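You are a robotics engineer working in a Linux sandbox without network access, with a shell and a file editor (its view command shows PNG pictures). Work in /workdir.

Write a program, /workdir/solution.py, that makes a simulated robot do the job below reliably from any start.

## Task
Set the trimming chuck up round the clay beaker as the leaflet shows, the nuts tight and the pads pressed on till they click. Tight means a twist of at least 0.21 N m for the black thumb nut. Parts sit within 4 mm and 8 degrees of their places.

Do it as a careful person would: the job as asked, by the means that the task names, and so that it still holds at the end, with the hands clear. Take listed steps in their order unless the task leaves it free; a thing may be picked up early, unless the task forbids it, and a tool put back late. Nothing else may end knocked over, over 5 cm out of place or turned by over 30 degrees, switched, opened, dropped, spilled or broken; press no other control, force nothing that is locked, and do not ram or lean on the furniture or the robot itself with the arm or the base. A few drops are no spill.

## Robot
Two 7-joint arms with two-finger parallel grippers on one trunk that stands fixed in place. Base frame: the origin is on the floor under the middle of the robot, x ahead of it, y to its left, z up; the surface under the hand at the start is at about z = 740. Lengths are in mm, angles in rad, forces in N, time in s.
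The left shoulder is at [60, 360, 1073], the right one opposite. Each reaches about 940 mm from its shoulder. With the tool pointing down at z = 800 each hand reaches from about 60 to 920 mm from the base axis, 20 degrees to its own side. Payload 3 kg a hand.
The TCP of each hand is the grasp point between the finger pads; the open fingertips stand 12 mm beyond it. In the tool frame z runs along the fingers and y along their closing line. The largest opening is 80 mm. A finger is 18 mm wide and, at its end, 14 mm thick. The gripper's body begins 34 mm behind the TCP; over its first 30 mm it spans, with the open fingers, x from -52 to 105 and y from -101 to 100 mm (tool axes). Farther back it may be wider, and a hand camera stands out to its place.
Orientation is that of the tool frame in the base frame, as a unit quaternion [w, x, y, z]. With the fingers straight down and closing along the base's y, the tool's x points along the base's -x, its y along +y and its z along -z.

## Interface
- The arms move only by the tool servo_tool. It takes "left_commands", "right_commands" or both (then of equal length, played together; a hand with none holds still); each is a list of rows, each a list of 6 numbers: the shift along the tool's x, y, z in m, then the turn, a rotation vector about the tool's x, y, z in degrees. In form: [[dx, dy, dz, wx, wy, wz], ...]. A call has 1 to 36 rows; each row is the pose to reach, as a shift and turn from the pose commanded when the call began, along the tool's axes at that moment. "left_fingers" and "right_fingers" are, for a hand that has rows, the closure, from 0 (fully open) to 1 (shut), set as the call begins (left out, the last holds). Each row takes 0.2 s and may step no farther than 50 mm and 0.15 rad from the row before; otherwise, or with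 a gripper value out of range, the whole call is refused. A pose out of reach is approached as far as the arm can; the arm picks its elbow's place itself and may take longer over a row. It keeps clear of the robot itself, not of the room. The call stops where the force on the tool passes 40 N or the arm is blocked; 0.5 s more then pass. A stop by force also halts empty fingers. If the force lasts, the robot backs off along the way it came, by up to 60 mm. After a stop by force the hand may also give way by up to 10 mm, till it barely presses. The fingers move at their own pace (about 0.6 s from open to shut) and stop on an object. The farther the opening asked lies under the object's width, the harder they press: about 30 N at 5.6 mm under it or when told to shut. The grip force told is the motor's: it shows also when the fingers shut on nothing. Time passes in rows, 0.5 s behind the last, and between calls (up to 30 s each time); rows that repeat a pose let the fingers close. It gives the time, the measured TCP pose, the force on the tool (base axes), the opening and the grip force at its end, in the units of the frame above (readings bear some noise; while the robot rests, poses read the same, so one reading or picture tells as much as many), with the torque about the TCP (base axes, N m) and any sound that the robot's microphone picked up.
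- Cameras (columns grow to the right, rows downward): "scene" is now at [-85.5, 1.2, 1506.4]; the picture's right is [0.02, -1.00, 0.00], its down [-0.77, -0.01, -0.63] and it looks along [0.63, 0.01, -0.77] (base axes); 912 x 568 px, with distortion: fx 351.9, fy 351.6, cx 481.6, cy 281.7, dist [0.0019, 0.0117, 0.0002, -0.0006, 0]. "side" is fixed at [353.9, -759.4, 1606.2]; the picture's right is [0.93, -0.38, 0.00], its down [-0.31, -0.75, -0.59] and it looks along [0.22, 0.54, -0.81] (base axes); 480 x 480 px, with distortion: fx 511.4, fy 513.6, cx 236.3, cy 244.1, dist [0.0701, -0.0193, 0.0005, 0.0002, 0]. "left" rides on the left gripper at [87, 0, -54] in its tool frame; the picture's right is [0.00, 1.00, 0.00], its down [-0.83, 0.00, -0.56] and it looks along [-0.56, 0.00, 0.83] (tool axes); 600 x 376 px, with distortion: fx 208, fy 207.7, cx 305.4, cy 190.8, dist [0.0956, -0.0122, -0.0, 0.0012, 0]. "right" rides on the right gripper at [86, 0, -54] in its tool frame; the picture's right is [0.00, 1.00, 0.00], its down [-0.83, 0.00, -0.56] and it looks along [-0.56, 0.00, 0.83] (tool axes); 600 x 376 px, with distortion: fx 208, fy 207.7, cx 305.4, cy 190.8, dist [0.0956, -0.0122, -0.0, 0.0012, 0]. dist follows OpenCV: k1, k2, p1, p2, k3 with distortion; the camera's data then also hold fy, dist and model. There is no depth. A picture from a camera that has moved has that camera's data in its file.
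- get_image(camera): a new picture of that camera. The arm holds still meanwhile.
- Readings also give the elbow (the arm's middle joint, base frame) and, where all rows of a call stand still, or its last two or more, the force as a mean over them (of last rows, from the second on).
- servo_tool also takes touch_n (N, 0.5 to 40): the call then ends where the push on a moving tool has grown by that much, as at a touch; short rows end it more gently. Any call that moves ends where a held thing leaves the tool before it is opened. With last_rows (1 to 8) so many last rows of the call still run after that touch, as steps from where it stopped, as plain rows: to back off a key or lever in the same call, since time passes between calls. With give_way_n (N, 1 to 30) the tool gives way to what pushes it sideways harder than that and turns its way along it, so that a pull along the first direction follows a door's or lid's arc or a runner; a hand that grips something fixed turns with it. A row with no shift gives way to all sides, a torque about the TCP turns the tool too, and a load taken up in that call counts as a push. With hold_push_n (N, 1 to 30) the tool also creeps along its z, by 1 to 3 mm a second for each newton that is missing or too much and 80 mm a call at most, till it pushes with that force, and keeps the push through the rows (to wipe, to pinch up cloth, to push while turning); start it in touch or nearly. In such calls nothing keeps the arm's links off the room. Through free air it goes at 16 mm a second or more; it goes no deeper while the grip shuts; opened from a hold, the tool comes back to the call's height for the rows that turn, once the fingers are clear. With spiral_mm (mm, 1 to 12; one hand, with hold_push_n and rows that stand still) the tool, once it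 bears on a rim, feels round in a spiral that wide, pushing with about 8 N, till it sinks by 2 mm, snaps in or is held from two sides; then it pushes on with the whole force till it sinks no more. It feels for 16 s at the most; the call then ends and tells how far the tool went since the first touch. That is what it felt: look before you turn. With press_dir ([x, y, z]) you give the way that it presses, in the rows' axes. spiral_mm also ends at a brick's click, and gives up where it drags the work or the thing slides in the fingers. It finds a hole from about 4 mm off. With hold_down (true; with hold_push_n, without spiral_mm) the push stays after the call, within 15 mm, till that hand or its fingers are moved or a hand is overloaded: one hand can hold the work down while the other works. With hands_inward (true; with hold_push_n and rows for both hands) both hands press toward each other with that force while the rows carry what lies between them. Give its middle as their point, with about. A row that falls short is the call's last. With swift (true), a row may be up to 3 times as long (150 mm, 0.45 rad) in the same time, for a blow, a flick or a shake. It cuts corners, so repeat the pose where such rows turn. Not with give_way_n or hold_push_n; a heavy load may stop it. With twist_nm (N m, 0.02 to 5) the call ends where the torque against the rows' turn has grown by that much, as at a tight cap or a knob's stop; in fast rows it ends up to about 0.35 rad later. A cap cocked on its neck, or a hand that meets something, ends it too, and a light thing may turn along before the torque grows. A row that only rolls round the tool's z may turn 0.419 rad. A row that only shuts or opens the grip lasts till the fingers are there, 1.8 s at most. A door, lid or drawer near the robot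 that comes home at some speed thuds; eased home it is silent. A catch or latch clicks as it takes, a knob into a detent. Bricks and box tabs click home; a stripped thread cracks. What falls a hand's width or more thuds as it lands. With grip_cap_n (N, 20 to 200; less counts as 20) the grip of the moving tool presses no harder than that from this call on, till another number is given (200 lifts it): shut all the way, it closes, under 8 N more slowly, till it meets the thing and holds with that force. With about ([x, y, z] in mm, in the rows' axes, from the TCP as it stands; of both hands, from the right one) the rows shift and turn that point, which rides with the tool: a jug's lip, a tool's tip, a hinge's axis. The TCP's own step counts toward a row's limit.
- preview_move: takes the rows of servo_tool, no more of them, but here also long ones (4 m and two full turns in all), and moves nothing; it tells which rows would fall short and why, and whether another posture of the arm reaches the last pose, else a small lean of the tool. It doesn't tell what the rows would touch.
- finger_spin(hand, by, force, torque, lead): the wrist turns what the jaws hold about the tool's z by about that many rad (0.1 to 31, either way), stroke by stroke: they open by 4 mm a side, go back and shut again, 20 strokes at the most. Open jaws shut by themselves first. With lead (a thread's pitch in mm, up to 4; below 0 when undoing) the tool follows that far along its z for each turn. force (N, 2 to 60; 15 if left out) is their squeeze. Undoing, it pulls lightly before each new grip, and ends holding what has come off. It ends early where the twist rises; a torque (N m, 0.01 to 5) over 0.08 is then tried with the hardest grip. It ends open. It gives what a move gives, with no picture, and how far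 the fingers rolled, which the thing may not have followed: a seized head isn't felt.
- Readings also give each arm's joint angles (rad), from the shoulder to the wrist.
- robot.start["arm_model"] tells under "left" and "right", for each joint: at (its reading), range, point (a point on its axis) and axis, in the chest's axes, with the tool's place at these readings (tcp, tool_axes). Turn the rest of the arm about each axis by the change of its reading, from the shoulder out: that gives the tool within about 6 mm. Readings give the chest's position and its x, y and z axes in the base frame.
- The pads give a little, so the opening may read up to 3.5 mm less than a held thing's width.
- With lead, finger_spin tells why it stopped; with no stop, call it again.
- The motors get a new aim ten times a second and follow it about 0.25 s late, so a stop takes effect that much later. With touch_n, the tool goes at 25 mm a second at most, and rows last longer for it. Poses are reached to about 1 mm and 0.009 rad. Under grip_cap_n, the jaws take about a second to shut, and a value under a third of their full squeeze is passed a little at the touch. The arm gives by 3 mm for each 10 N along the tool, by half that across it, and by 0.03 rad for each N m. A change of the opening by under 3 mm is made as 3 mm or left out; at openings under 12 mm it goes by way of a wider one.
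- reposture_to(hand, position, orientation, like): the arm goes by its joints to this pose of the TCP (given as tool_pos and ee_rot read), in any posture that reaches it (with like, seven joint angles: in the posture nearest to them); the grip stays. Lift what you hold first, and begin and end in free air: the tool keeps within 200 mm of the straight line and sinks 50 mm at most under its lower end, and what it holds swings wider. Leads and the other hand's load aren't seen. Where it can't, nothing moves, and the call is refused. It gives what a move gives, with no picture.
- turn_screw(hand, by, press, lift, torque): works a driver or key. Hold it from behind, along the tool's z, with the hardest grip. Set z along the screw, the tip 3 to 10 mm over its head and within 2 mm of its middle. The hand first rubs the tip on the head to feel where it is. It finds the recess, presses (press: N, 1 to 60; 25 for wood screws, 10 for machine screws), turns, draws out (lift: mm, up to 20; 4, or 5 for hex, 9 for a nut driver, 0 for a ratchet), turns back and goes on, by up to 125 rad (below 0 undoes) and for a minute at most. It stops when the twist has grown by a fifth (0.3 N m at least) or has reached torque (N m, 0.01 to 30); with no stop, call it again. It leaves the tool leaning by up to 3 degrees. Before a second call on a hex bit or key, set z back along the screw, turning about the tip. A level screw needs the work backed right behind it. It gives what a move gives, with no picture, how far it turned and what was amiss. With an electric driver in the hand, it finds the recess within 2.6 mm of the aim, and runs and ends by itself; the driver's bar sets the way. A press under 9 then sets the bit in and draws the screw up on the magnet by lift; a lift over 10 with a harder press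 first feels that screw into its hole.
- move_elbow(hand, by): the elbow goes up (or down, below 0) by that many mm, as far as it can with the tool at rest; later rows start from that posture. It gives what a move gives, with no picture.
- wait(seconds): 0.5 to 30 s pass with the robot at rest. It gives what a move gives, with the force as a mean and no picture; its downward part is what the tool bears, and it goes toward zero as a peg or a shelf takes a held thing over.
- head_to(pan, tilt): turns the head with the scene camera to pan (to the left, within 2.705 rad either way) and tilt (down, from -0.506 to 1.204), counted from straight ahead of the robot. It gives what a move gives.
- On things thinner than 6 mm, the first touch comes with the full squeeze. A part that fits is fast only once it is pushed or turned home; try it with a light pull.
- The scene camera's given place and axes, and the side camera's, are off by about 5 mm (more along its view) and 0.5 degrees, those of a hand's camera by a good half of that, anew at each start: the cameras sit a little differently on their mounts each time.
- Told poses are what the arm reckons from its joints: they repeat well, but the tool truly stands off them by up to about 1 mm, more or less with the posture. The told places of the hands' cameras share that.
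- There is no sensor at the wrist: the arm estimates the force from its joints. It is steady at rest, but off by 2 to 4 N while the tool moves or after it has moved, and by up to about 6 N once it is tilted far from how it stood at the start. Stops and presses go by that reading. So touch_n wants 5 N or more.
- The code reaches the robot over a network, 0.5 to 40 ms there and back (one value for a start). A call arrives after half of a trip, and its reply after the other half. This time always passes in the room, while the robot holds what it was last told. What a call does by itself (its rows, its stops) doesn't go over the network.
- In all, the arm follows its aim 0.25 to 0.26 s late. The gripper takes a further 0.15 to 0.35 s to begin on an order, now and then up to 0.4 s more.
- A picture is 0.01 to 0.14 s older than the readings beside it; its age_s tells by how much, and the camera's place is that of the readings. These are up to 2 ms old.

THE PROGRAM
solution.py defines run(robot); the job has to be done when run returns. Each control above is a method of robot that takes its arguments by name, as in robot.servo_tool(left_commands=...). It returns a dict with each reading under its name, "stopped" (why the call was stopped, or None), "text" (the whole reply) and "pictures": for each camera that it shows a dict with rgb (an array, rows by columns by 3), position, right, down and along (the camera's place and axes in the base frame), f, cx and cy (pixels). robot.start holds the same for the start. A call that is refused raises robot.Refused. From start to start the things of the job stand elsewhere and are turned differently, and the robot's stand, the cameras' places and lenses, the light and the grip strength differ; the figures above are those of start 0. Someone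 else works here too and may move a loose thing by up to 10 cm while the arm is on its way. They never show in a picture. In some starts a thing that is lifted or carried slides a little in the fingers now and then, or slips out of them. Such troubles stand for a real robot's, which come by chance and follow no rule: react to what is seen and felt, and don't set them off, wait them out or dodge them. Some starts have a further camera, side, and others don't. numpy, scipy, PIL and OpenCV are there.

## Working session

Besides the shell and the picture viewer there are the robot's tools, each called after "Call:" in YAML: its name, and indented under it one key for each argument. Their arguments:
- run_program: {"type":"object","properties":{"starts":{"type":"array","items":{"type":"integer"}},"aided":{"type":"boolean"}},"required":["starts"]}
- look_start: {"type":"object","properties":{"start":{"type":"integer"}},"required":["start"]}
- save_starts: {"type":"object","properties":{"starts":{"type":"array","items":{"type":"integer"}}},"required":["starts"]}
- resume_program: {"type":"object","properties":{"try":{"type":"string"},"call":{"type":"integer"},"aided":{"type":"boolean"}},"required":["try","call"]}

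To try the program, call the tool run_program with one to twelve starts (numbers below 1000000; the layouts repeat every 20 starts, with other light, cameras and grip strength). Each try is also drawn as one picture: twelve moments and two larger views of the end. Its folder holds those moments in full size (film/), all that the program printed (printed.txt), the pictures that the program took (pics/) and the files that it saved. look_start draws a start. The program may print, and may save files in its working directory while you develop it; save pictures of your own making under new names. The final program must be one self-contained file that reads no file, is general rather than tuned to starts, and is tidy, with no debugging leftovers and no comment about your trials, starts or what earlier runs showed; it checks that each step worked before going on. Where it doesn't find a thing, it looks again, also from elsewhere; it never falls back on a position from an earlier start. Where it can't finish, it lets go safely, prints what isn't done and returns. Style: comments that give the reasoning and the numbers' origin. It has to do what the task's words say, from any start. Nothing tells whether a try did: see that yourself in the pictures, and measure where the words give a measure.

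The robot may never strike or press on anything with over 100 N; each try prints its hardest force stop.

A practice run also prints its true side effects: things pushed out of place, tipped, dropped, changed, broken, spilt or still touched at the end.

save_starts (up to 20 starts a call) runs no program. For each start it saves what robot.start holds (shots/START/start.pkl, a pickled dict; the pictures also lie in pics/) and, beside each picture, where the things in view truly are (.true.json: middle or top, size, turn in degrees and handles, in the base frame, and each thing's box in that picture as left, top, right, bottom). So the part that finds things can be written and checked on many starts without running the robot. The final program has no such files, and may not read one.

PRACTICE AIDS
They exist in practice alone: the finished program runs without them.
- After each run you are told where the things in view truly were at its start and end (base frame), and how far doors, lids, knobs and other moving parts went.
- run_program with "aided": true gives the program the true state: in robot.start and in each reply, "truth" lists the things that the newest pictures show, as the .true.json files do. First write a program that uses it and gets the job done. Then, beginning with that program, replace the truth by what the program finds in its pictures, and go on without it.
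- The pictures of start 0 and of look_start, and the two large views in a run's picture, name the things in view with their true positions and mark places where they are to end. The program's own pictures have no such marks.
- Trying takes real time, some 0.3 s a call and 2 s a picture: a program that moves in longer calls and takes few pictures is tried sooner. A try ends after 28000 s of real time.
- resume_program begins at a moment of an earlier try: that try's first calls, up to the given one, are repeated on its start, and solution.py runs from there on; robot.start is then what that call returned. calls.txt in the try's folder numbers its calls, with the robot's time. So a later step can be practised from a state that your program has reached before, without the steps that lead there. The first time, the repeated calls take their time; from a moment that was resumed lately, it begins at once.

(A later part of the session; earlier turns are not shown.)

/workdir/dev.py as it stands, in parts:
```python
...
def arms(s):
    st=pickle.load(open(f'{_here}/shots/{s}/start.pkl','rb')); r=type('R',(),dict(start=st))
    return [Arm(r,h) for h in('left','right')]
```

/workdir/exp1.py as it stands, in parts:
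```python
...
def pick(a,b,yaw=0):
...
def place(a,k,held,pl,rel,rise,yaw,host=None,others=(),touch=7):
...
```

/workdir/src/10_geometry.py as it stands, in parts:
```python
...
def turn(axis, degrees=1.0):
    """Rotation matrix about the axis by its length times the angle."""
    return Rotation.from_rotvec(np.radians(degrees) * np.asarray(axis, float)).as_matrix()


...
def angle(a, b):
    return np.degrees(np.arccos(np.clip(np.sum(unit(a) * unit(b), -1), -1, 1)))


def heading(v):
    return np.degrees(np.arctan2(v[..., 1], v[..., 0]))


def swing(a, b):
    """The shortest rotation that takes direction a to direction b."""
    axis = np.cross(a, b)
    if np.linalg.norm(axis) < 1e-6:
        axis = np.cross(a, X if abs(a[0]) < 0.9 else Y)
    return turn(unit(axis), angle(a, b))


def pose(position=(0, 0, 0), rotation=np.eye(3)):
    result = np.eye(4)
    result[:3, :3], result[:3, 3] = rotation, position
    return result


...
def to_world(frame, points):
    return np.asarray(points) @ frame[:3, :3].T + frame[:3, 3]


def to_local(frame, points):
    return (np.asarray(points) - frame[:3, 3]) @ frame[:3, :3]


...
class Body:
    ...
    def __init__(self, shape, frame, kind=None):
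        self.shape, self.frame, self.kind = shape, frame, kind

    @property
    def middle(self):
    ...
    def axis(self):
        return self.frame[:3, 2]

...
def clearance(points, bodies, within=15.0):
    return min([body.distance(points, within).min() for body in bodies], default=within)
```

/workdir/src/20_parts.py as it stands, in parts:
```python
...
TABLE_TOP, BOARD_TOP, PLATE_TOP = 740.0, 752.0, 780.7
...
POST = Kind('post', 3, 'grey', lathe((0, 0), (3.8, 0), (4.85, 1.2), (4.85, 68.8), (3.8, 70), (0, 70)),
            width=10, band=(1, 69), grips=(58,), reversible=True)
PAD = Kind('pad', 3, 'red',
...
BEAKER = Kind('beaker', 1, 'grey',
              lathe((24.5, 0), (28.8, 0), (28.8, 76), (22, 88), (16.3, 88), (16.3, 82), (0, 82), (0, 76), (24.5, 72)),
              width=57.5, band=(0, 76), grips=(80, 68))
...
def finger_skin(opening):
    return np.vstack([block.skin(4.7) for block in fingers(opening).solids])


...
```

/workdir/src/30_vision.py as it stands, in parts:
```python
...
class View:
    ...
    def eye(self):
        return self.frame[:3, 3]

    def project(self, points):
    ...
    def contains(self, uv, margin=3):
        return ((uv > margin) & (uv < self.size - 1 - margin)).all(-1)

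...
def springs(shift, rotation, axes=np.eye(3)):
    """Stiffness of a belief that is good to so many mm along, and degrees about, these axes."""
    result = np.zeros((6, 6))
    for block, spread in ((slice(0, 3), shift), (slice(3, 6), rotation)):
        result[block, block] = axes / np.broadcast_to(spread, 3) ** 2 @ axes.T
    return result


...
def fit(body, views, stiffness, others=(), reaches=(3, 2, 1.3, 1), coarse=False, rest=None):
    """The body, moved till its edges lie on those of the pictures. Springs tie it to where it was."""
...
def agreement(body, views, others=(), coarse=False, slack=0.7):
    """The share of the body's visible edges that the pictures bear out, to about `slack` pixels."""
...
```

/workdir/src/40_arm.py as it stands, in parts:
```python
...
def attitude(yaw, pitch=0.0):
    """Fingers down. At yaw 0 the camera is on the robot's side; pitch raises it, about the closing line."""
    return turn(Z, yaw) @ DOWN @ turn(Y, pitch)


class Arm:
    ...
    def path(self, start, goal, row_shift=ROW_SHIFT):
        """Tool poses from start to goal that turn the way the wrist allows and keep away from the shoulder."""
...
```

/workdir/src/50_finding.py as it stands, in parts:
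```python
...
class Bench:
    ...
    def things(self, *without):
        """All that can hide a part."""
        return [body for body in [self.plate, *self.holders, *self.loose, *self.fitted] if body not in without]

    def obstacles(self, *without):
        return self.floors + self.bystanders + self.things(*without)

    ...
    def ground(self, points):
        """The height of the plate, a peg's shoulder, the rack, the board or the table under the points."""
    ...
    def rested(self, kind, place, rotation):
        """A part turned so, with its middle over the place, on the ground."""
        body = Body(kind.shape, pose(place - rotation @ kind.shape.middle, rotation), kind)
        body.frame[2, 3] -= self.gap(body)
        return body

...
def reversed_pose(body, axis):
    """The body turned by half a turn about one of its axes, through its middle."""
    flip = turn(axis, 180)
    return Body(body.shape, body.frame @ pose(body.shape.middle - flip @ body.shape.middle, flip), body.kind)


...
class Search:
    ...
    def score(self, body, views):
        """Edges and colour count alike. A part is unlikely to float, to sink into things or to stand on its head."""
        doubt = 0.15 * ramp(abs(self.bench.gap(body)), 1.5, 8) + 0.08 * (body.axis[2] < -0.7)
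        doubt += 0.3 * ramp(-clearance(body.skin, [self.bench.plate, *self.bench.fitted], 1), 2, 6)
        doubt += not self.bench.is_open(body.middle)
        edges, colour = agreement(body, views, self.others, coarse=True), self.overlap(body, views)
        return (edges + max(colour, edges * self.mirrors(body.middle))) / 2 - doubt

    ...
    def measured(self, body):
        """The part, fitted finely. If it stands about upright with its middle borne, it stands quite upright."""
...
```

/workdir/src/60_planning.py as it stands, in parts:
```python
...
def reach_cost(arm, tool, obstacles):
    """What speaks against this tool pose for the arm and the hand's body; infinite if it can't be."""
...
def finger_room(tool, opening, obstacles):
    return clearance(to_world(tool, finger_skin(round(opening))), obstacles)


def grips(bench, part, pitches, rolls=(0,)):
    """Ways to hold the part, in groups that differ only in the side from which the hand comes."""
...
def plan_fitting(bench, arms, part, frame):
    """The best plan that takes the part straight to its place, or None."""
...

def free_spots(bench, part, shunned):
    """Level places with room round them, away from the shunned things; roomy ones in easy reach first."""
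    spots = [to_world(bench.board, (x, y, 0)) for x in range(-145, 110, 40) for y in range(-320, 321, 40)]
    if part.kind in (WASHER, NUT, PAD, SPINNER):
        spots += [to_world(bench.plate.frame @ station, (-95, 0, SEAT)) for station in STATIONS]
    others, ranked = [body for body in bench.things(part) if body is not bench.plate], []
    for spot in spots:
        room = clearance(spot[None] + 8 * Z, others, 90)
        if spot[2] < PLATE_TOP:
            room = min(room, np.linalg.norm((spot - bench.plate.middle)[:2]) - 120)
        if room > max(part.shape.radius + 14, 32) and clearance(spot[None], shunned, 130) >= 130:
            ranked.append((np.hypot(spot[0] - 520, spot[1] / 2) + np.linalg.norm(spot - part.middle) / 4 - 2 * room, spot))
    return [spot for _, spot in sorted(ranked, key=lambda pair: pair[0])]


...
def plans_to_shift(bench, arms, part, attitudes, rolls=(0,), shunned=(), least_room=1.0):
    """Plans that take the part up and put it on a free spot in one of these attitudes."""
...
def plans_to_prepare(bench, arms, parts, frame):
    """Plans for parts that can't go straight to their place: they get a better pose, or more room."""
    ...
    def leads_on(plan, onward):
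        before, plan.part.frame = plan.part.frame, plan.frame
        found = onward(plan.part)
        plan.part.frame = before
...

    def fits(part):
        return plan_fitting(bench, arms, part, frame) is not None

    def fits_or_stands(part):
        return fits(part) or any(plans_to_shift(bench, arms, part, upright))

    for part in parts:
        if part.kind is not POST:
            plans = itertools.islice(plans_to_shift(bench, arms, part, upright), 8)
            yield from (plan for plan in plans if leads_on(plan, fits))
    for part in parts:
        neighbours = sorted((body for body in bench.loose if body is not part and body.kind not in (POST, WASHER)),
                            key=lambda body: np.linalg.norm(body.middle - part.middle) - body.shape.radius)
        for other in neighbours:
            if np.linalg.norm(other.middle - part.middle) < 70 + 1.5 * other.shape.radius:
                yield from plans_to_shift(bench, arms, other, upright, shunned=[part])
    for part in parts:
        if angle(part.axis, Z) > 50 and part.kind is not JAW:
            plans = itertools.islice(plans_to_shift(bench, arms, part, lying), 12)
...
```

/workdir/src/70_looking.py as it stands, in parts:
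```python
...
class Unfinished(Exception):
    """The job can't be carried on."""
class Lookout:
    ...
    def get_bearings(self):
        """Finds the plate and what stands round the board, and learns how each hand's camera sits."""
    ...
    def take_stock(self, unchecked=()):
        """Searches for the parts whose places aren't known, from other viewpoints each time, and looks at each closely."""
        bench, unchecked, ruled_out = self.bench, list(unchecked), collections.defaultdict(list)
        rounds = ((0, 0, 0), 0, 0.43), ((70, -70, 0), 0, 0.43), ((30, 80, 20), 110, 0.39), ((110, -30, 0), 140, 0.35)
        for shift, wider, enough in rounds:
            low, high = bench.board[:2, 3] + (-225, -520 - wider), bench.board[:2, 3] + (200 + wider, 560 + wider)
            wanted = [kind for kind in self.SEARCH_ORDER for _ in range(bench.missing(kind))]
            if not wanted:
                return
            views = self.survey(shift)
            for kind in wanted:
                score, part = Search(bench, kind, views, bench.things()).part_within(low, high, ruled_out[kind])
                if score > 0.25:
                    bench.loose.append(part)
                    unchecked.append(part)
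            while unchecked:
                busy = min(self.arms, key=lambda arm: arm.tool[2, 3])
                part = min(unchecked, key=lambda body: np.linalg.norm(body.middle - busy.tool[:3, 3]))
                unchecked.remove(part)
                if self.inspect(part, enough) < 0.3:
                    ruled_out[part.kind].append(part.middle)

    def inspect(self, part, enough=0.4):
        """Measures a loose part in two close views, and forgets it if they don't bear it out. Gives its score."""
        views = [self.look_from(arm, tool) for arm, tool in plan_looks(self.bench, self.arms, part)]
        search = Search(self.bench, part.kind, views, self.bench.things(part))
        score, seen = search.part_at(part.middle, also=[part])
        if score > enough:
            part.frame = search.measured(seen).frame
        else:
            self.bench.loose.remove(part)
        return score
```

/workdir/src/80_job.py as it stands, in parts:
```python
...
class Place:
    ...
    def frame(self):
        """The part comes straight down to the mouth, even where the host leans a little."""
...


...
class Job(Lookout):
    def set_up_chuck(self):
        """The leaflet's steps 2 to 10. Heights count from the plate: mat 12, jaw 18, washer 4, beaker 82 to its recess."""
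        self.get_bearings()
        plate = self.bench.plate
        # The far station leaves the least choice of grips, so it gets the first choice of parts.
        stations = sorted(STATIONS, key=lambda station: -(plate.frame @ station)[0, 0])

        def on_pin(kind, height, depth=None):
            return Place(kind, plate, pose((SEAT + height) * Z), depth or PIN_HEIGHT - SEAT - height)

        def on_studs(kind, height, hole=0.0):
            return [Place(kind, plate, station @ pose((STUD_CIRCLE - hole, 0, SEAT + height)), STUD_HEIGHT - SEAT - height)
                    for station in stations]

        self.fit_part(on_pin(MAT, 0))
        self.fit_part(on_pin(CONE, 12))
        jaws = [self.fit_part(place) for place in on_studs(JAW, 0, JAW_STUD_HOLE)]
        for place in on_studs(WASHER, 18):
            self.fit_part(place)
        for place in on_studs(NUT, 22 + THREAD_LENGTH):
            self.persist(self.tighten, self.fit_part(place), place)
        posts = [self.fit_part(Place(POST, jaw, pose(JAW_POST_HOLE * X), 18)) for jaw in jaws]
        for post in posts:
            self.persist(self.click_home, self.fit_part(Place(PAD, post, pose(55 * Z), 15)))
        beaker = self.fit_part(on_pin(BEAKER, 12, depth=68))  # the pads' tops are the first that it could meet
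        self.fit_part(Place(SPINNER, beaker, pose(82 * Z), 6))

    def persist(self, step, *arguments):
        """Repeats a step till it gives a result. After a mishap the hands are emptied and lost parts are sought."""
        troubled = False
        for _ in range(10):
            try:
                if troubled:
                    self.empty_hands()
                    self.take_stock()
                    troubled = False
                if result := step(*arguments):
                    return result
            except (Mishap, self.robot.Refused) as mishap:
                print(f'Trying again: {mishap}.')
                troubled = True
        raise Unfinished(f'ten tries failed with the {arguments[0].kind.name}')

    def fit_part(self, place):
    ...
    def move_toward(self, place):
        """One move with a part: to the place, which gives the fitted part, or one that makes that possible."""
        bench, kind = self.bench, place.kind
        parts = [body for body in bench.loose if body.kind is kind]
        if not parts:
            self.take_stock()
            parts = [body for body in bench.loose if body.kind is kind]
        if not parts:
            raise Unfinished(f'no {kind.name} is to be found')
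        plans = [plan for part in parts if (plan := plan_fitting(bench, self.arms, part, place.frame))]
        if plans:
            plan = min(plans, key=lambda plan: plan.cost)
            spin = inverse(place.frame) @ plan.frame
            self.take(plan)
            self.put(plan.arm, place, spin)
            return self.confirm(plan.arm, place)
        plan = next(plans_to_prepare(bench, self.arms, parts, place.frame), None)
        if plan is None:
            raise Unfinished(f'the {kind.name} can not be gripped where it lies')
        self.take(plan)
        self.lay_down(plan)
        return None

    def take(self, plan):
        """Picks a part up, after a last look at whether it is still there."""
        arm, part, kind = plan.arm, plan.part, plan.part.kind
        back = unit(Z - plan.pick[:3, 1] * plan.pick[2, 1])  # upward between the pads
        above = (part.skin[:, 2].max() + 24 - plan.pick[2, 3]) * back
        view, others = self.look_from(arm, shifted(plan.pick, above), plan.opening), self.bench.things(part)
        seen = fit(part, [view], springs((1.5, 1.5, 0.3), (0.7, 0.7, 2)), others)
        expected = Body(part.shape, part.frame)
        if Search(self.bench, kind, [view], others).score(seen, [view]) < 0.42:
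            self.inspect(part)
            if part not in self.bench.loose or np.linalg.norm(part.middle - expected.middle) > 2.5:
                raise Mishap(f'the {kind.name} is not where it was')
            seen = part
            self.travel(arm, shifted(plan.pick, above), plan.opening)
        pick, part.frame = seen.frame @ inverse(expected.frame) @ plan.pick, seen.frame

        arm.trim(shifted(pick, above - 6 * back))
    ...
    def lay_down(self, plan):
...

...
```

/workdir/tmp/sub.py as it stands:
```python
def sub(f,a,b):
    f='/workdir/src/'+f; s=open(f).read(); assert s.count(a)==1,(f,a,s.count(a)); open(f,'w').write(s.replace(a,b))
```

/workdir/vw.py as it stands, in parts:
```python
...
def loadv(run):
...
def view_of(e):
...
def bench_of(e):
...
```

View /workdir/tmp/a.png

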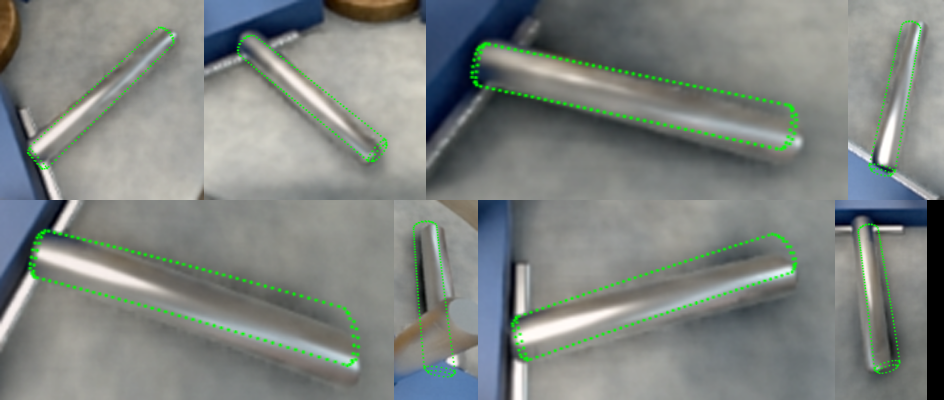

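```bash
cd /workdir && export OMP_NUM_THREADS=1 OPENBLAS_NUM_THREADS=1 && python - <<'EOF'
import sys; sys.path.insert(0,'tmp')
from sub import sub
sub('20_parts.py',"grips=(58,)","grips=(58, 40)")
sub('10_geometry.py',"        self.shape, self.frame, self.kind = shape, frame, kind\n","        self.shape, self.frame, self.kind = shape, frame, kind\n        self.least_score = 0.42  # what pictures must give for it to count as still there\n")
f='70_looking.py'
sub(f,"110, 0.39), ((110, -30, 0), 140, 0.35)","110, 0.36), ((110, -30, 0), 140, 0.3)")
sub(f,'''                if self.inspect(part, enough) < 0.3:''','''                part.least_score = enough
                if self.inspect(part) < 0.28:''')
sub(f,"def inspect(self, part, enough=0.4):","def inspect(self, part):")
sub(f,'''        if score > enough:
            part.frame = search.measured(seen).frame
''','''        if score > part.least_score:
            part.frame, part.least_score = search.measured(seen).frame, min(part.least_score, 0.75 * score)
''')
f='80_job.py'
sub(f,"score(seen, [view]) < 0.42:","score(seen, [view]) < part.least_score:")
sub(f,'''        plans = [plan for part in parts if (plan := plan_fitting(bench, self.arms, part, place.frame))]
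''','''        plans = [plan for part in parts if (plan := plan_either_way(bench, self.arms, part, place.frame))]
''')
sub('60_planning.py','''def free_spots(bench, part, shunned):''','''def plan_either_way(bench, arms, part, frame):
    """The same, where either end of a lying part may become its top."""
    plan = plan_fitting(bench, arms, part, frame)
    if plan is None and part.kind.reversible and angle(part.axis, Z) > 55:
        part.frame = reversed_pose(part, X).frame
        plan = plan_fitting(bench, arms, part, frame)
    return plan


def free_spots(bench, part, shunned):''')
sub('60_planning.py',"return plan_fitting(bench, arms, part, frame) is not None","return plan_either_way(bench, arms, part, frame) is not None")
EOF
cat > tmp/h4.py <<'EOF'
import sys; sys.path.insert(0,'/workdir')
from vw import *
V=loadv('024_start48'); K=list(V); e=V[[k for k in K if k>1157][0]]; A=arms(8); rng=np.random.default_rng(1)
def desc(p): return f'{p.arm.side} c{p.cost:.0f} lean {angle(p.pick[:3,2],-Z):.0f} to {to_local(B.board,p.frame[:3,3]).round()} t{angle(p.frame[:3,2],Z):.0f}'
for i in range(12):
    B=bench_of(e)
    while True:
        c,yaw=(np.array([545,100,790]),47) if i==0 else (to_world(B.board,(rng.uniform(-80,150),rng.uniform(-320,-20),0)),rng.uniform(0,360))
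        p=B.rested(POST,c,turn(Z,yaw)@turn(Y,90))
        if i==0 or clearance(p.skin,B.things())>0: break
    B.loose.append(p); goal=pose((593.7,38.8,782.2)); t=time.time(); o=f'{to_local(B.board,p.middle).round()} y{yaw:.0f}'
    for _ in range(3):
        if pl:=plan_either_way(B,A,p,goal): o+=' | FIT '+desc(pl); break
        pl=next(plans_to_prepare(B,A,[p],goal),None)
        if pl is None: o+=' | NONE'; break
        o+=f' | {pl.part.kind.name} '+desc(pl); pl.part.frame=pl.frame
    print(o,f'{time.time()-t:.0f}s',flush=True)
EOF
timeout 570 python tmp/h4.py
```

```text
[-70.  25.  35.] y47 | spinner right c2 lean 0 to [-145.  160.    0.] t0 | post left c1 lean 20 to [-145. -155.    5.] t90 | pad left c1 lean 0 to [ -65. -280.    0.] t0 16s
[ -33. -241.    5.] y270 | FIT right c16 lean 40 to [-21. -36.  30.] t0 1s
[ 141. -103.    5.] y195 | NONE 9s
[  39. -285.    5.] y224 | NONE 1s
[  99. -136.    5.] y330 | post right c2 lean 10 to [-175. -138.    5.] t90 | FIT left c10 lean 60 to [-21. -36.  30.] t0 6s
[ -71. -161.    5.] y165 | pad left c0 lean 0 to [-95.   0.  30.] t0 | post right c2 lean 30 to [ -75. -217.    5.] t90 | FIT right c12 lean 45 to [-21. -36.  30.] t0 8s
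[ -66. -128.    5.] y307 | FIT right c14 lean 45 to [-21. -36.  30.] t0 0s
[  37. -167.    5.] y271 | post right c2 lean 10 to [-180. -120.    5.] t90 | FIT right c10 lean 55 to [-21. -36.  30.] t0 3s
[ -36. -296.    5.] y308 | FIT right c16 lean 40 to [-21. -36.  30.] t0 1s
[118. -57.   5.] y170 | post left c1 lean 0 to [-180. -120.    5.] t90 | FIT right c10 lean 55 to [-21. -36.  30.] t0 3s
[ -17. -318.    5.] y232 | FIT right c15 lean 40 to [-21. -36.  30.] t0 1s
[ 86. -69.  35.] y101 | FIT right c9 lean 60 to [-21. -36.  30.] t0 1s
```

```bash
cd /workdir && export OMP_NUM_THREADS=1 OPENBLAS_NUM_THREADS=1 && cat > tmp/h5.py <<'EOF'
import sys; sys.path.insert(0,'/workdir')
from vw import *
V=loadv('024_start48'); K=list(V); e=V[[k for k in K if k>1157][0]]; A=arms(8); POST.grips=(58,46,35,24,12)
for c,yaw in (((39,-285,0),224),((141,-103,0),195)):
    B=bench_of(e); p=B.rested(POST,to_world(B.board,c),turn(Z,yaw)@turn(Y,90)); B.loose.append(p)
    print(sorted((round(clearance(p.skin,[b],60)),b.kind.name if b.kind else len(b.shape.solids)) for b in B.things(p)+B.bystanders if clearance(p.skin,[b],60)<60))
    for base,group in grips(B,p,(-90,90,60,120)):
        print(round(base,1),[(round(float(finger_room(t,16,B.things(p))),1),round(float(reach_cost(A[1],t,B.obstacles())),1)) for _,t in group],end=' ')
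    print()
EOF
python tmp/h5.py
```

```text
[(3, 1), (16, 1), (52, 1)]
12.5 [] 13.1 [] 13.7 [] 14.3 [] 14.9 [] 28.0 [] 28.0 [] 28.6 [] 28.6 [] 29.2 [] 29.2 [] 29.8 [] 29.8 [] 30.4 [] 30.4 [] 49.8 [] 50.4 [] 51.0 [] 51.6 [] 52.2 [] 
[(32, 11), (50, 1), (55, 1)]
12.5 [] 13.1 [(6.3, inf)] 13.7 [(12.8, inf)] 14.3 [(15.0, inf), (15.0, inf), (12.0, inf)] 14.9 [(15.0, inf), (15.0, inf), (15.0, inf)] 28.0 [(8.8, inf)] 28.0 [(8.8, inf)] 28.6 [(15.0, inf)] 28.6 [(15.0, inf)] 29.2 [(15.0, inf)] 29.2 [(15.0, inf)] 29.8 [(15.0, inf), (15.0, inf), (15.0, 3.2)] 29.8 [(15.0, 2.4), (15.0, inf), (15.0, inf)] 30.4 [(15.0, inf), (15.0, inf), (15.0, inf)] 30.4 [(15.0, inf), (15.0, inf), (15.0, inf)] 49.8 [(15.0, inf)] 50.4 [(15.0, inf), (15.0, inf)] 51.0 [(15.0, inf), (15.0, inf), (15.0, inf)] 51.6 [(15.0, inf), (15.0, inf), (15.0, inf)] 52.2 [(15.0, inf), (15.0, inf), (15.0, inf)] 
```

```bash
cd /workdir && export OMP_NUM_THREADS=1 OPENBLAS_NUM_THREADS=1 && cat > tmp/h5.py <<'EOF'
import sys; sys.path.insert(0,'/workdir')
from vw import *
V=loadv('024_start48'); K=list(V); e=V[[k for k in K if k>1157][0]]; A=arms(8); POST.grips=(58,46,35,24,12)
for c,yaw in (((39,-285,0),224),):
    B=bench_of(e); p=B.rested(POST,to_world(B.board,c),turn(Z,yaw)@turn(Y,90)); B.loose.append(p)
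    frame = pose(p.frame[:3, 3], swing(Z, p.axis) @ turn(Z, heading(p.axis)))
    for g in POST.grips:
      for side in (0,180):
        tool=frame@pose((0,0,g-3),attitude(side,90))
        if tool[2,2]<0:
            tips=to_world(tool,finger_skin(20)); d=tips[:,2]-B.ground(tips); print(g,side,tool[:3,2],d.min(),to_local(B.board,tips[d.argmin()]))
EOF
python tmp/h5.py
```

```text
58 180 [-0.  0. -1.] -19.149999999999977 [  14.41 -275.4    -7.15]
46 180 [-0.  0. -1.] -19.149999999999977 [  19.8  -270.19   -7.15]
35 180 [-0.  0. -1.] -19.149999999999977 [  21.23 -268.79   -7.15]
24 180 [-0.  0. -1.] -29.149999999999977 [  72.22 -286.26   -7.15]
12 180 [-0.  0. -1.] -29.149999999999977 [  80.84 -277.91   -7.15]
```

```bash
cd /workdir && export OMP_NUM_THREADS=1 OPENBLAS_NUM_THREADS=1 && python - <<'EOF'
import sys; sys.path.insert(0,'tmp')
from sub import sub
sub('20_parts.py',"grips=(58, 40)","grips=(58, 65, 46, 35, 24, 12, 5)")
sub('60_planning.py','''        if part.kind is not POST:
            plans = itertools.islice(plans_to_shift(bench, arms, part, upright), 8)
            yield from (plan for plan in plans if leads_on(plan, fits))
''','''        plans = itertools.islice(plans_to_shift(bench, arms, part, lying if part.kind is POST else upright), 8)
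        yield from (plan for plan in plans if leads_on(plan, fits))
''')
EOF
cat > tmp/b1.py <<'EOF'
import sys; sys.path.insert(0,'/workdir')
from vw import *
V=loadv('024_start43'); ims=[]; o=[]
for n,e in V.items():
    B=bench_of(e); b=[x for x in B.loose if x.kind is BEAKER]
    if not b: continue
    v=view_of(e); b=b[0]
    if v.contains(v.project(b.skin)).mean()>0.7 and to_local(v.frame,b.middle)[2]>0:
        f=fit(b,[v],springs((3,3,.1),1),B.things(b)); a=agreement(f,[v],B.things(b)); o.append(f'{n}:{(f.middle-b.middle)[:2].round(0)}{a:.2f}')
print(*o)
EOF
python tmp/b1.py; grep -n "beaker" runs/024_start43/log.txt | cut -c1-200 | head -20
```

```text
45:[0. 0.]0.69 48:[1. 0.]0.68 52:[-0.  0.]0.65 57:[0. 0.]0.74 65:[-0.  1.]0.70 225:[ 0. -0.]0.64 1010:[-3. -3.]0.26 1013:[-5.  0.]0.25 1019:[-3. -2.]0.17 1065:[ 0. -1.]0.08 1069:[-1. -1.]0.10 1072:[-0. -1.]0.09
47:  42  > inspect beaker[503.1 380.5 796.6] t1 0.43
54:  48   = 0.81 beaker[503.8 380.4 796. ] t0
1329:1061 > move_toward beaker@[666.   24.8 793.5]
1330:1061  > take left beaker at [503.8 380.4 796. ] cost 1.5 lean 0 b 0 open 69.5 to [666.   24.8 793.5]
1335:1065   last look 0.04 beaker[504.  380.1 796. ] t0
1336:1065   > inspect beaker[503.8 380.4 796. ] t0
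1344:1072    = 0.10 beaker[503.8 380.4 796. ] t0
1345:1072   !! Mishap('the beaker is not where it was')
1346:1072  !! Mishap('the beaker is not where it was')
1412:1136 > move_toward beaker@[666.   24.8 793.5]
1479:1201  !! Unfinished('no beaker is to be found')
```

```bash
cd /workdir && python - <<'EOF'
import sys; sys.path.insert(0,'tmp')
from sub import sub
f='80_job.py'
sub(f,'''        self.get_bearings()
''','''        self.get_bearings()
        self.persist(self.secure_beaker)
''')
sub(f,"        raise Unfinished(f'ten tries failed with the {arguments[0].kind.name}')\n",'''        raise Unfinished('a step has failed ten times')

    def secure_beaker(self):
        """A beaker that stands over the board's edge may topple and roll off the bench, so it is moved in at once."""
        for part in list(self.bench.loose):
            on_table = self.bench.ground(part.skin) < BOARD_TOP
            if part.kind is BEAKER and part.axis[2] > 0.7 and 0.1 < on_table.mean() < 0.9:
                if plan := next(plans_to_shift(self.bench, self.arms, part, [np.eye(3)], shunned=[self.bench.plate]), None):
                    self.take(plan)
                    self.lay_down(plan)
        return True
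''')
EOF
python rep.py 024 | grep -v "hold \[\|post lean" | cut -c1-215
```

```text
== runs/024_start40
  661 right thumb nut lean 15 b 15 . servo r 1 t1130 [ 518.4 -157.3  821.4] F [-0.7  0.9  0.2] Tz0.00 w29.9 y-211.32 {'grip_cap_n': 200, 'right_fingers': 1.0} ['stopped in row 1 (right hand): the force on the tool p
  nuts -------------S@803.7 -------------S@803.6 --------------S@803.3 snap 14 25 20 | insp post0.57 | conf | elbow 3
== runs/024_start41
  289 left jaw lean 16 b 5 spiral ['the left tool went since the first touch: [-1.5, 0.9, 0.0]', 'stopped in row 17 (left hand): it sank and bears again, 
  299 left jaw lean 16 b 5 spiral ['the left tool went since the first touch: [-1.2, 1.0, -0.2]', 'stopped in row 19 (left hand): it sank and bears again,
  309 left jaw lean 16 b 5 spiral ['the left tool went since the first touch: [0.2, 1.8, -19.4]', 'stopped in row 25 (left hand): it sank and bears again,
  437 left thumb nut lean 10 b 10 chuck plate [-1.8 -0.9 -0.3  0.  -0.  -0.3] a0.66
  nuts --------------------S@804.0 ----S----SS--S@803.4 -------------SSS@804.0 snap 20 20 20 | insp post0.53 | conf | elbow 4
== runs/024_start43
  293 left jaw lean 5 b 5 spiral ['the left tool went since the first touch: [-0.4, 1.7, -19.0]', 'stopped in row 16 (left hand): it sank and bears again
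  697 right thumb nut lean 0 b 0 ['heard: thud, thud, thud, thud']
  1072 left beaker lean 0 b 0 !! Mishap('the beaker is not where it was')
  1201 left beaker lean 0 b 0 !! Unfinished('no beaker is to be found')
  nuts --S--S-S-----S@803.9 -------------S@804.7 ----SS-------S@804.7 snap 20 20 20 | insp aker0.10 | conf | elbow 9
== runs/024_start47
  295 left jaw lean 5 b 5 spiral ['the left tool went since the first touch: [-0.1, 1.8, -19.3]', 'stopped in row 25 (left hand): it sank and bears again
  1067 > lay_down left beaker at [809.4 363.  767.5] cost 1.7 lean 50 b 40 open 69.5 to [569.9 125.  752. ]
  nuts S--SS----------S@803.3 --S-----------S@804.1 -------S-----S@803.1 snap 20 25 20 | insp post0.52 | conf | elbow 3
== runs/024_start48
  342 left jaw lean 10 b 10 spiral ['the left tool went since the first touch: [-0.2, 1.2, -19.4]', 'stopped in row 24 (left hand): it sank and bears again
  1137 > lay_down right post at [593.3  41.3 843.4] cost 0.7 lean 3 b 3 open 9.9 to [519.5  75.2 782. ]
  nuts S-----SSS-----SS@803.8 ---------S----SS@804.2 --S--S-----S-SS@803.9 snap | insp  nut0.11 post0.12 | conf | elbow 5
== runs/024_start49
  960 right pad lean 0 b 0 !! Mishap('the fingers did not get round the pad')
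  1042 left pad lean 0 b 0 !! Mishap('the fingers did not get round the pad')
  1058 left pad lean 0 b 0 !! Mishap('the fingers did not get round the pad')
  1075 left pad lean 0 b 0 !! Mishap('the fingers did not get round the pad')
  1117 right beaker lean 0 b 0 . servo r 5 t1811 [339.  300.6 853.1] F [ 1.4 -1.1  0.5] Tz-0.15 w44.5 y74.89  ['stopped in row 5 (right hand): the held thing left the tool; the commanded pose is now the measured one
  1118 right beaker lean 0 b 0 !! Mishap('the beaker slipped out of the fingers')
  nuts --S-S--------SS@803.8 S------S------S@804.3 -------------S@804.7 snap 20 14 20 | insp cone0.57 post0.49 | conf | elbow 5
== runs/024_start52
  nuts -------------S@803.9 ---------S--S-S@804.1 -------------SS@804.4 snap 14 20 14 | insp post0.55 | conf | elbow 5
== runs/024_start53
  973 right spinner lean 0 b 0 . servo r 6 t1614 [461.   36.8 869.8] F [ 0.7  1.5 -0.1] Tz0.13 w0.0 y-239.84  ['stopped in row 4 (right hand): the held thing left the tool; the commanded pose is now the measured one
  974 right spinner lean 0 b 0 !! Mishap('the spinner slipped out of the fingers')
  nuts -----------S-S@803.9 -------------S@804.3 -------------S@803.4 snap 20 14 20 | insp post0.54 | conf | elbow 4
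== runs/024_start54
  280 left jaw lean 5 b 5 spiral ['the left tool went since the first touch: [0.8, 1.1, -14.5]', 'stopped in row 29 (left hand): it sank and bears again,
  296 left jaw lean 5 b 5 . servo l 18 t432 [556.5 209.1 885.9] F [-1.3  1.  -0.9] Tz0.10 w0.0 y39.17  ['heard: thud', 'stopped in row 5 (left hand): the held thing left the tool; the commanded pose is now the measu
  296 left jaw lean 5 b 5 ['heard: thud', 'stopped in row 5 (left hand): the held thing left the tool; the commanded pose is n
  297 left jaw lean 5 b 5 !! Mishap('the jaw slipped out of the fingers')
  385 right washer lean 0 b 0 . servo r 5 t562 [ 630.3 -243.   800.3] F [-0.5 -0.7 -0.6] Tz0.12 w0.0 y29.91  ['stopped in row 5 (right hand): the held thing left the tool; the commanded pose is now the measured one'
  386 right washer lean 0 b 0 !! Mishap('the washer slipped out of the fingers')
  713 left thumb nut lean 57 b 10 !! Mishap('the thumb nut is not where it was')
  727 > lay_down left pad at [ 513.  -172.1  765.1] cost 1.8 lean 0 b 0 open 35 to [519.7  25.7 782. ]
  760 > lay_down right thumb nut at [ 484.6 -148.   766.9] cost 1.7 lean 20 b 70 open 41 to [ 462.  -134.8  766.7]
  983 left pad lean 0 b 0 . servo l 1 t1668 [519.2  25.2 800. ] F [-1.7  3.1  5.5] Tz0.06 w20.4 y-180.11 {'grip_cap_n': 200, 'left_fingers': 1.0} ['stopped in row 1 (left hand): the force on the tool passed its limi
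  nuts -------------S@803.7 -------------S@804.1 -------------S@803.2 snap 14 20 20 | insp  nut0.43 post0.54 | conf | elbow 6
== runs/024_start57
  264 right jaw lean 21 b 5 spiral ['the right tool went since the first touch: [-1.4, -0.6, -19.5]', 'stopped in row 24 (right hand): it sank and bears ag
  293 left jaw lean 5 b 5 spiral ['the left tool went since the first touch: [-1.8, -0.6, -14.5]', 'stopped in row 25 (left hand): it sank and bears agai
  793 > lay_down left thumb nut at [ 519.2 -340.7  754.2] cost 3.6 lean 33 b 60 open 41 to [ 570.8 -106.   752. ]
  1044 right pad lean 0 b 0 . servo r 1 t1710 [ 656.6 -356.4  768.3] F [-0.8  0.8 -0.2] Tz0.31 w20.0 y75.37 {'grip_cap_n': 200, 'right_fingers': 1.0} ['stopped in row 1 (right hand): the force on the tool passed its
  nuts ------S----------------S@804.6 --S-------S--SS@804.4 -----------S-S@803.3 snap 20 14 14 | insp post0.57 | conf | elbow 8
== runs/024_start58
  279 left jaw lean 5 b 5 spiral ['the left tool went since the first touch: [0.8, 1.4, -19.2]', 'stopped in row 30 (left hand): it sank and bears again,
  306 left jaw lean 0 b 0 spiral ['the left tool went since the first touch: [-1.2, 0.8, -15.4]', 'stopped in row 23 (left hand): it sank and bears again
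  nuts -------------SS@803.9 --S---------S-S@804.1 --------S----S@803.7 snap 25 14 14 | insp post0.52 | conf | elbow 9
== runs/024_start59
  200 left cork mat lean 5 b 5 . servo l 6 t295 [663.7  74.5 882.9] F [-0.3  1.4 -0.6] Tz-0.25 w0.0 y3.09  ['stopped in row 6 (left hand): the held thing left the tool; the commanded pose is now the measured one']
  201 left cork mat lean 5 b 5 !! Mishap('the cork mat slipped out of the fingers')
  292 left cork mat lean 5 b 5 !! Mishap('the fingers did not get round the cork mat')
  309 right cork mat lean 5 b 5 !! Mishap('the cork mat is not where it was')
  326 left cork mat lean 15 b 15 !! Mishap('the fingers did not get round the cork mat')
  341 left cork mat lean 5 b 5 chuck plate [-0.4  0.7 -0.2  0.   0.  -0.3] a0.32
  373 left cone lean 0 b 0 spiral ['the left tool went since the first touch: [-0.8, 0.4, -15.1]', 'stopped in row 11 (left hand): it sank and bears again
  401 left jaw lean 5 b 5 spiral ['the left tool went since the first touch: [-1.5, 0.4, -19.5]', 'stopped in row 24 (left hand): it sank and bears again
  427 left jaw lean 14 b 5 spiral ['the left tool went since the first touch: [0.3, 1.8, -19.5]', 'stopped in row 25 (left hand): it sank and bears again,
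  441 > lay_down left jaw at [756.8 243.9 760.7] cost 0.5 lean 10 b 10 open 40 to [519.9 235.  752. ]
  469 left jaw lean 5 b 5 . servo l 4 t704 [521.  235.1 800. ] F [ 0.2  0.9 -0.5] Tz-0.46 w0.0 y0.01  ['stopped in row 1 (left hand): the held thing left the tool; the commanded pose is now the measured one']
  470 left jaw lean 5 b 5 !! Mishap('the jaw slipped out of the fingers')
  521 left jaw lean 5 b 5 spiral ['the left tool went since the first touch: [-1.3, -0.5, -19.4]', 'stopped in row 16 (left hand): it sank and bears agai
  617 left thumb nut lean 0 b 0 . servo l 4 t968 [590.5 -79.7 878.8] F [-0.1  0.6  0.6] Tz-0.29 w0.0 y-134.97  ['stopped in row 4 (left hand): the held thing left the tool; the commanded pose is now the measured one
  618 left thumb nut lean 0 b 0 !! Mishap('the thumb nut slipped out of the fingers')
  1270 left pad lean 0 b 0 . servo l 5 t2038 [543.6 -98.7 799.8] F [-2.  -1.4 -0.9] Tz-0.41 w0.0 y14.95  ['stopped in row 1 (left hand): the held thing left the tool; the commanded pose is now the measured one']
  1271 left pad lean 0 b 0 !! Mishap('the pad slipped out of the fingers')
  nuts -S--S-----S-S-SS@803.7 -------------S@804.2 -----S--S--S-S@804.5 snap 14 20 20 | insp  mat0.42 post0.48 | conf | elbow 10
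```

```bash
cd /workdir && sh() { awk -v a=$2 -v b=$3 '$1>=a && $1<=b' runs/$1/log.txt | grep -v "\. pic" | cut -c1-190; }; sh 024_start49 948 954; echo; sh 024_start49 1031 1035; echo;  sh 024_start49 1048 1051; echo; sh 024_start49 1064 1068; echo; sh 024_start49 1081 1085; echo; grep -h "> take.* pad" -A14 runs/024_*/log.txt | grep grip_cap | grep -o " w[0-9.]*" | tr -d '\n'; echo; sh 024_start59 201 345 | grep "inspect\| = \|> take \|last look\|grip_cap\|touch_n\|hold \|!!" | cut -c1-170
```

```text
 948   last look 0.80 pad[ 624.9 -324.9  765.1] t0
 949   . servo r 2 t1556 [ 625.5 -324.3  796.1] F [-0.1  0.3  2. ] Tz-0.18 w34.9 y-240.26  
 950   . servo r 6 t1558 [ 625.6 -325.2  768.4] F [-0.5 -1.   1.1] Tz-0.10 w34.9 y-239.75 {'touch_n': 9} 
 951   . servo r 2 t1559 [ 624.8 -324.9  767.9] F [0.9 0.  0.9] Tz-0.23 w34.9 y-240.10  
 952   . servo r 1 t1560 [ 625.9 -324.5  770.6] F [1.7 1.1 5.7] Tz-0.20 w18.4 y-240.10 {'grip_cap_n': 200, 'right_fingers': 1.0} 
 953   . servo r 1 t1562 [ 625.8 -324.7  770.6] F [-0.5  0.2  0.9] Tz-0.19 w35.4 y-240.10 {'right_fingers': 0.56} 
 954   . servo r 6 t1563 [ 624.  -324.8  802. ] F [ 1.4 -0.4 -0.8] Tz-0.34 w35.4 y-240.16  
 954   > inspect pad[ 624.9 -324.9  765.1] t0

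1031   . servo l 2 t1678 [ 408.1 -290.5  795.8] F [-0.5  0.4  1.3] Tz0.31 w35.0 y-60.41  
1032   . servo l 6 t1680 [ 407.9 -290.9  767.2] F [-0.8  0.4  1.9] Tz0.26 w35.0 y-59.90 {'touch_n': 9} 
1033   . servo l 2 t1681 [ 408.2 -290.7  768.7] F [-1.1  0.5  1.2] Tz0.05 w35.0 y-59.90  
1034   . servo l 1 t1682 [ 408.2 -291.3  770.3] F [-0.3  0.7  5.7] Tz0.44 w18.5 y-59.90 {'grip_cap_n': 200, 'left_fingers': 1.0} 
1035   . servo l 1 t1684 [ 408.1 -291.2  770.3] F [ 1.  -0.7  1.3] Tz0.42 w35.5 y-59.90 {'left_fingers': 0.56} 

1048   . servo l 6 t1702 [ 406.  -290.4  768.1] F [-0.4 -0.9  2.8] Tz0.12 w35.5 y15.06 {'touch_n': 9} 
1049   . servo l 2 t1703 [ 407.  -291.5  768.1] F [-0.7 -0.1  1.9] Tz0.21 w35.5 y14.59  
1050   . servo l 1 t1704 [ 407.  -292.   770.6] F [-0.8  0.4  4.9] Tz0.25 w18.1 y14.59 {'grip_cap_n': 200, 'left_fingers': 1.0} 
1051   . servo l 1 t1706 [ 407.  -291.9  770.5] F [ 0.  -0.1  0.4] Tz0.24 w35.2 y14.59 {'left_fingers': 0.56} 

1064   . servo l 2 t1728 [ 406.9 -291.4  795.8] F [ 0.  -0.3  2.1] Tz0.20 w35.5 y-164.94  
1065   . servo l 6 t1730 [ 406.4 -292.1  768. ] F [-0.2 -1.4  1.9] Tz0.31 w35.5 y-164.94 {'touch_n': 9} 
1066   . servo l 2 t1731 [ 406.4 -291.6  768.4] F [-0.4 -2.   1.7] Tz0.35 w35.5 y-165.52  
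1067   . servo l 1 t1732 [ 406.8 -292.7  771.2] F [ 0.4 -2.4  4.6] Tz0.28 w18.1 y-165.52 {'grip_cap_n': 200, 'left_fingers': 1.0} 
1068   . servo l 1 t1734 [ 406.8 -292.8  771.1] F [-0.2 -1.1  0.9] Tz0.34 w35.2 y-165.52 {'left_fingers': 0.56} 

1081   . servo l 6 t1753 [ 407.2 -293.5  768.1] F [-0.1 -0.4  1.5] Tz0.30 w35.1 y-120.00 {'touch_n': 9} 
1082   . servo l 2 t1754 [ 407.1 -293.4  767.7] F [-0.1 -0.4  1.4] Tz0.29 w35.1 y-120.00  
1083   . servo l 1 t1755 [ 407.5 -293.4  768.2] F [-0.4 -0.9  2.6] Tz0.19 w19.1 y-120.25 {'grip_cap_n': 200, 'left_fingers': 1.0} 
1084   . servo l 5 t1757 [ 406.8 -293.1  793.9] F [-0.7 -0.7 -0.8] Tz0.15 w19.1 y-120.25  
1084  > put left pad@[494.1 -10.6 836.9] 
1085   . servo l 5 t1758 [ 406.9 -292.8  893.4] F [-1.  -0.1 -0.5] Tz0.29 w19.1 y-120.25  

 w20.9 w20.9 w19.8 w20.2 w20.6 w20.6 w19.8 w19.8 w19.2 w21.1 w21.1 w20.4 w18.4 w18.9 w19.1 w18.5 w18.1 w18.1 w19.1 w20.5 w20.1 w20.1 w19.3 w19.7 w19.3 w20.4 w20.4 w20.4 w20.6 w20.0 w20.2 w20.2 w20.6 w20.6 w19.8 w19.8 w19.5 w19.5 w19.8
 201   !! Mishap('the cork mat slipped out of the fingers')
 201  !! Mishap('the cork mat slipped out of the fingers')
 220  > inspect cork mat[661.2  90.3 788.6] t8 0.43
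 228   = 0.43 cork mat[661.2  90.3 788.6] t8
 241  > inspect cork mat[663.6  92.9 787.7] t4 0.43
 249   = 0.42 cork mat[663.6  92.9 787.7] t4
 267  > inspect cork mat[666.8 100.4 788.5] t4 0.39
 275   = 0.44 cork mat[665.1  87.8 787.5] t0
 275  > take left cork mat at [665.1  87.8 787.5] cost 2.6 lean 5 b 5 open 70 to [665.1  75.2 782. ]
 279   last look 0.46 cork mat[665.4  87.4 787.5] t0
 281   . servo l 3 t406 [665.4  87.6 795.9] F [1.  0.7 0.2] Tz-0.10 w69.9 y-59.81 {'touch_n': 9} 
 283   . servo l 1 t408 [665.3  86.9 797.2] F [-1.8 -1.3  0.3] Tz-0.35 w38.4 y-59.66 {'grip_cap_n': 200, 'left_fingers': 1.0} 
 285   > inspect cork mat[665.4  87.4 787.5] t0
 292    = 0.48 cork mat[653.8  91.9 787.5] t0
 292   !! Mishap('the fingers did not get round the cork mat')
 292  !! Mishap('the fingers did not get round the cork mat')
 292  > take right cork mat at [653.8  91.9 787.5] cost 3.5 lean 5 b 5 open 70 to [665.1  75.2 782. ]
 299   last look 0.22 cork mat[654.   92.1 787.5] t0
 299   > inspect cork mat[653.8  91.9 787.5] t0
 309    = 0.49 cork mat[650.2  89.8 787.5] t0
 309   !! Mishap('the cork mat is not where it was')
 309  !! Mishap('the cork mat is not where it was')
 309  > take left cork mat at [650.2  89.8 787.5] cost 3.4 lean 15 b 15 open 70 to [665.1  75.2 782. ]
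 313   last look 0.52 cork mat[648.7  89.7 787.5] t0
 315   . servo l 3 t462 [649.2  88.7 798.9] F [-0.7  0.8 -1.1] Tz-0.27 w69.9 y-104.69 {'touch_n': 9} 
 317   . servo l 1 t465 [654.2  88.9 800.8] F [14.4 -3.5  0.4] Tz-0.24 w30.2 y-104.79 {'grip_cap_n': 200, 'left_fingers': 1.0} 
 319   > inspect cork mat[648.7  89.7 787.5] t0
 326    = 0.85 cork mat[682.8 101.1 787.5] t0
 326   !! Mishap('the fingers did not get round the cork mat')
 326  !! Mishap('the fingers did not get round the cork mat')
 326  > take left cork mat at [682.8 101.1 787.5] cost 2.6 lean 5 b 5 open 70 to [665.1  75.2 782. ]
 331   last look 0.68 cork mat[683.5 101.9 787.5] t0
 333   . servo l 3 t489 [684.1 102.6 796.8] F [0.8 0.9 0.9] Tz-0.07 w69.8 y0.33 {'touch_n': 9} 
 335   . servo l 1 t492 [683.5 101.1 796.5] F [-0.8 -0.7 -0.6] Tz-0.14 w56.3 y-0.22 {'grip_cap_n': 200, 'left_fingers': 1.0} 
 341   hold [-1.4 -0.1 -1.5  0.2 -7.7  0. ] a0.56 
 344   hold [ 0.7  0.  -0.4  0.2  0.7  0. ] a0.66 
```

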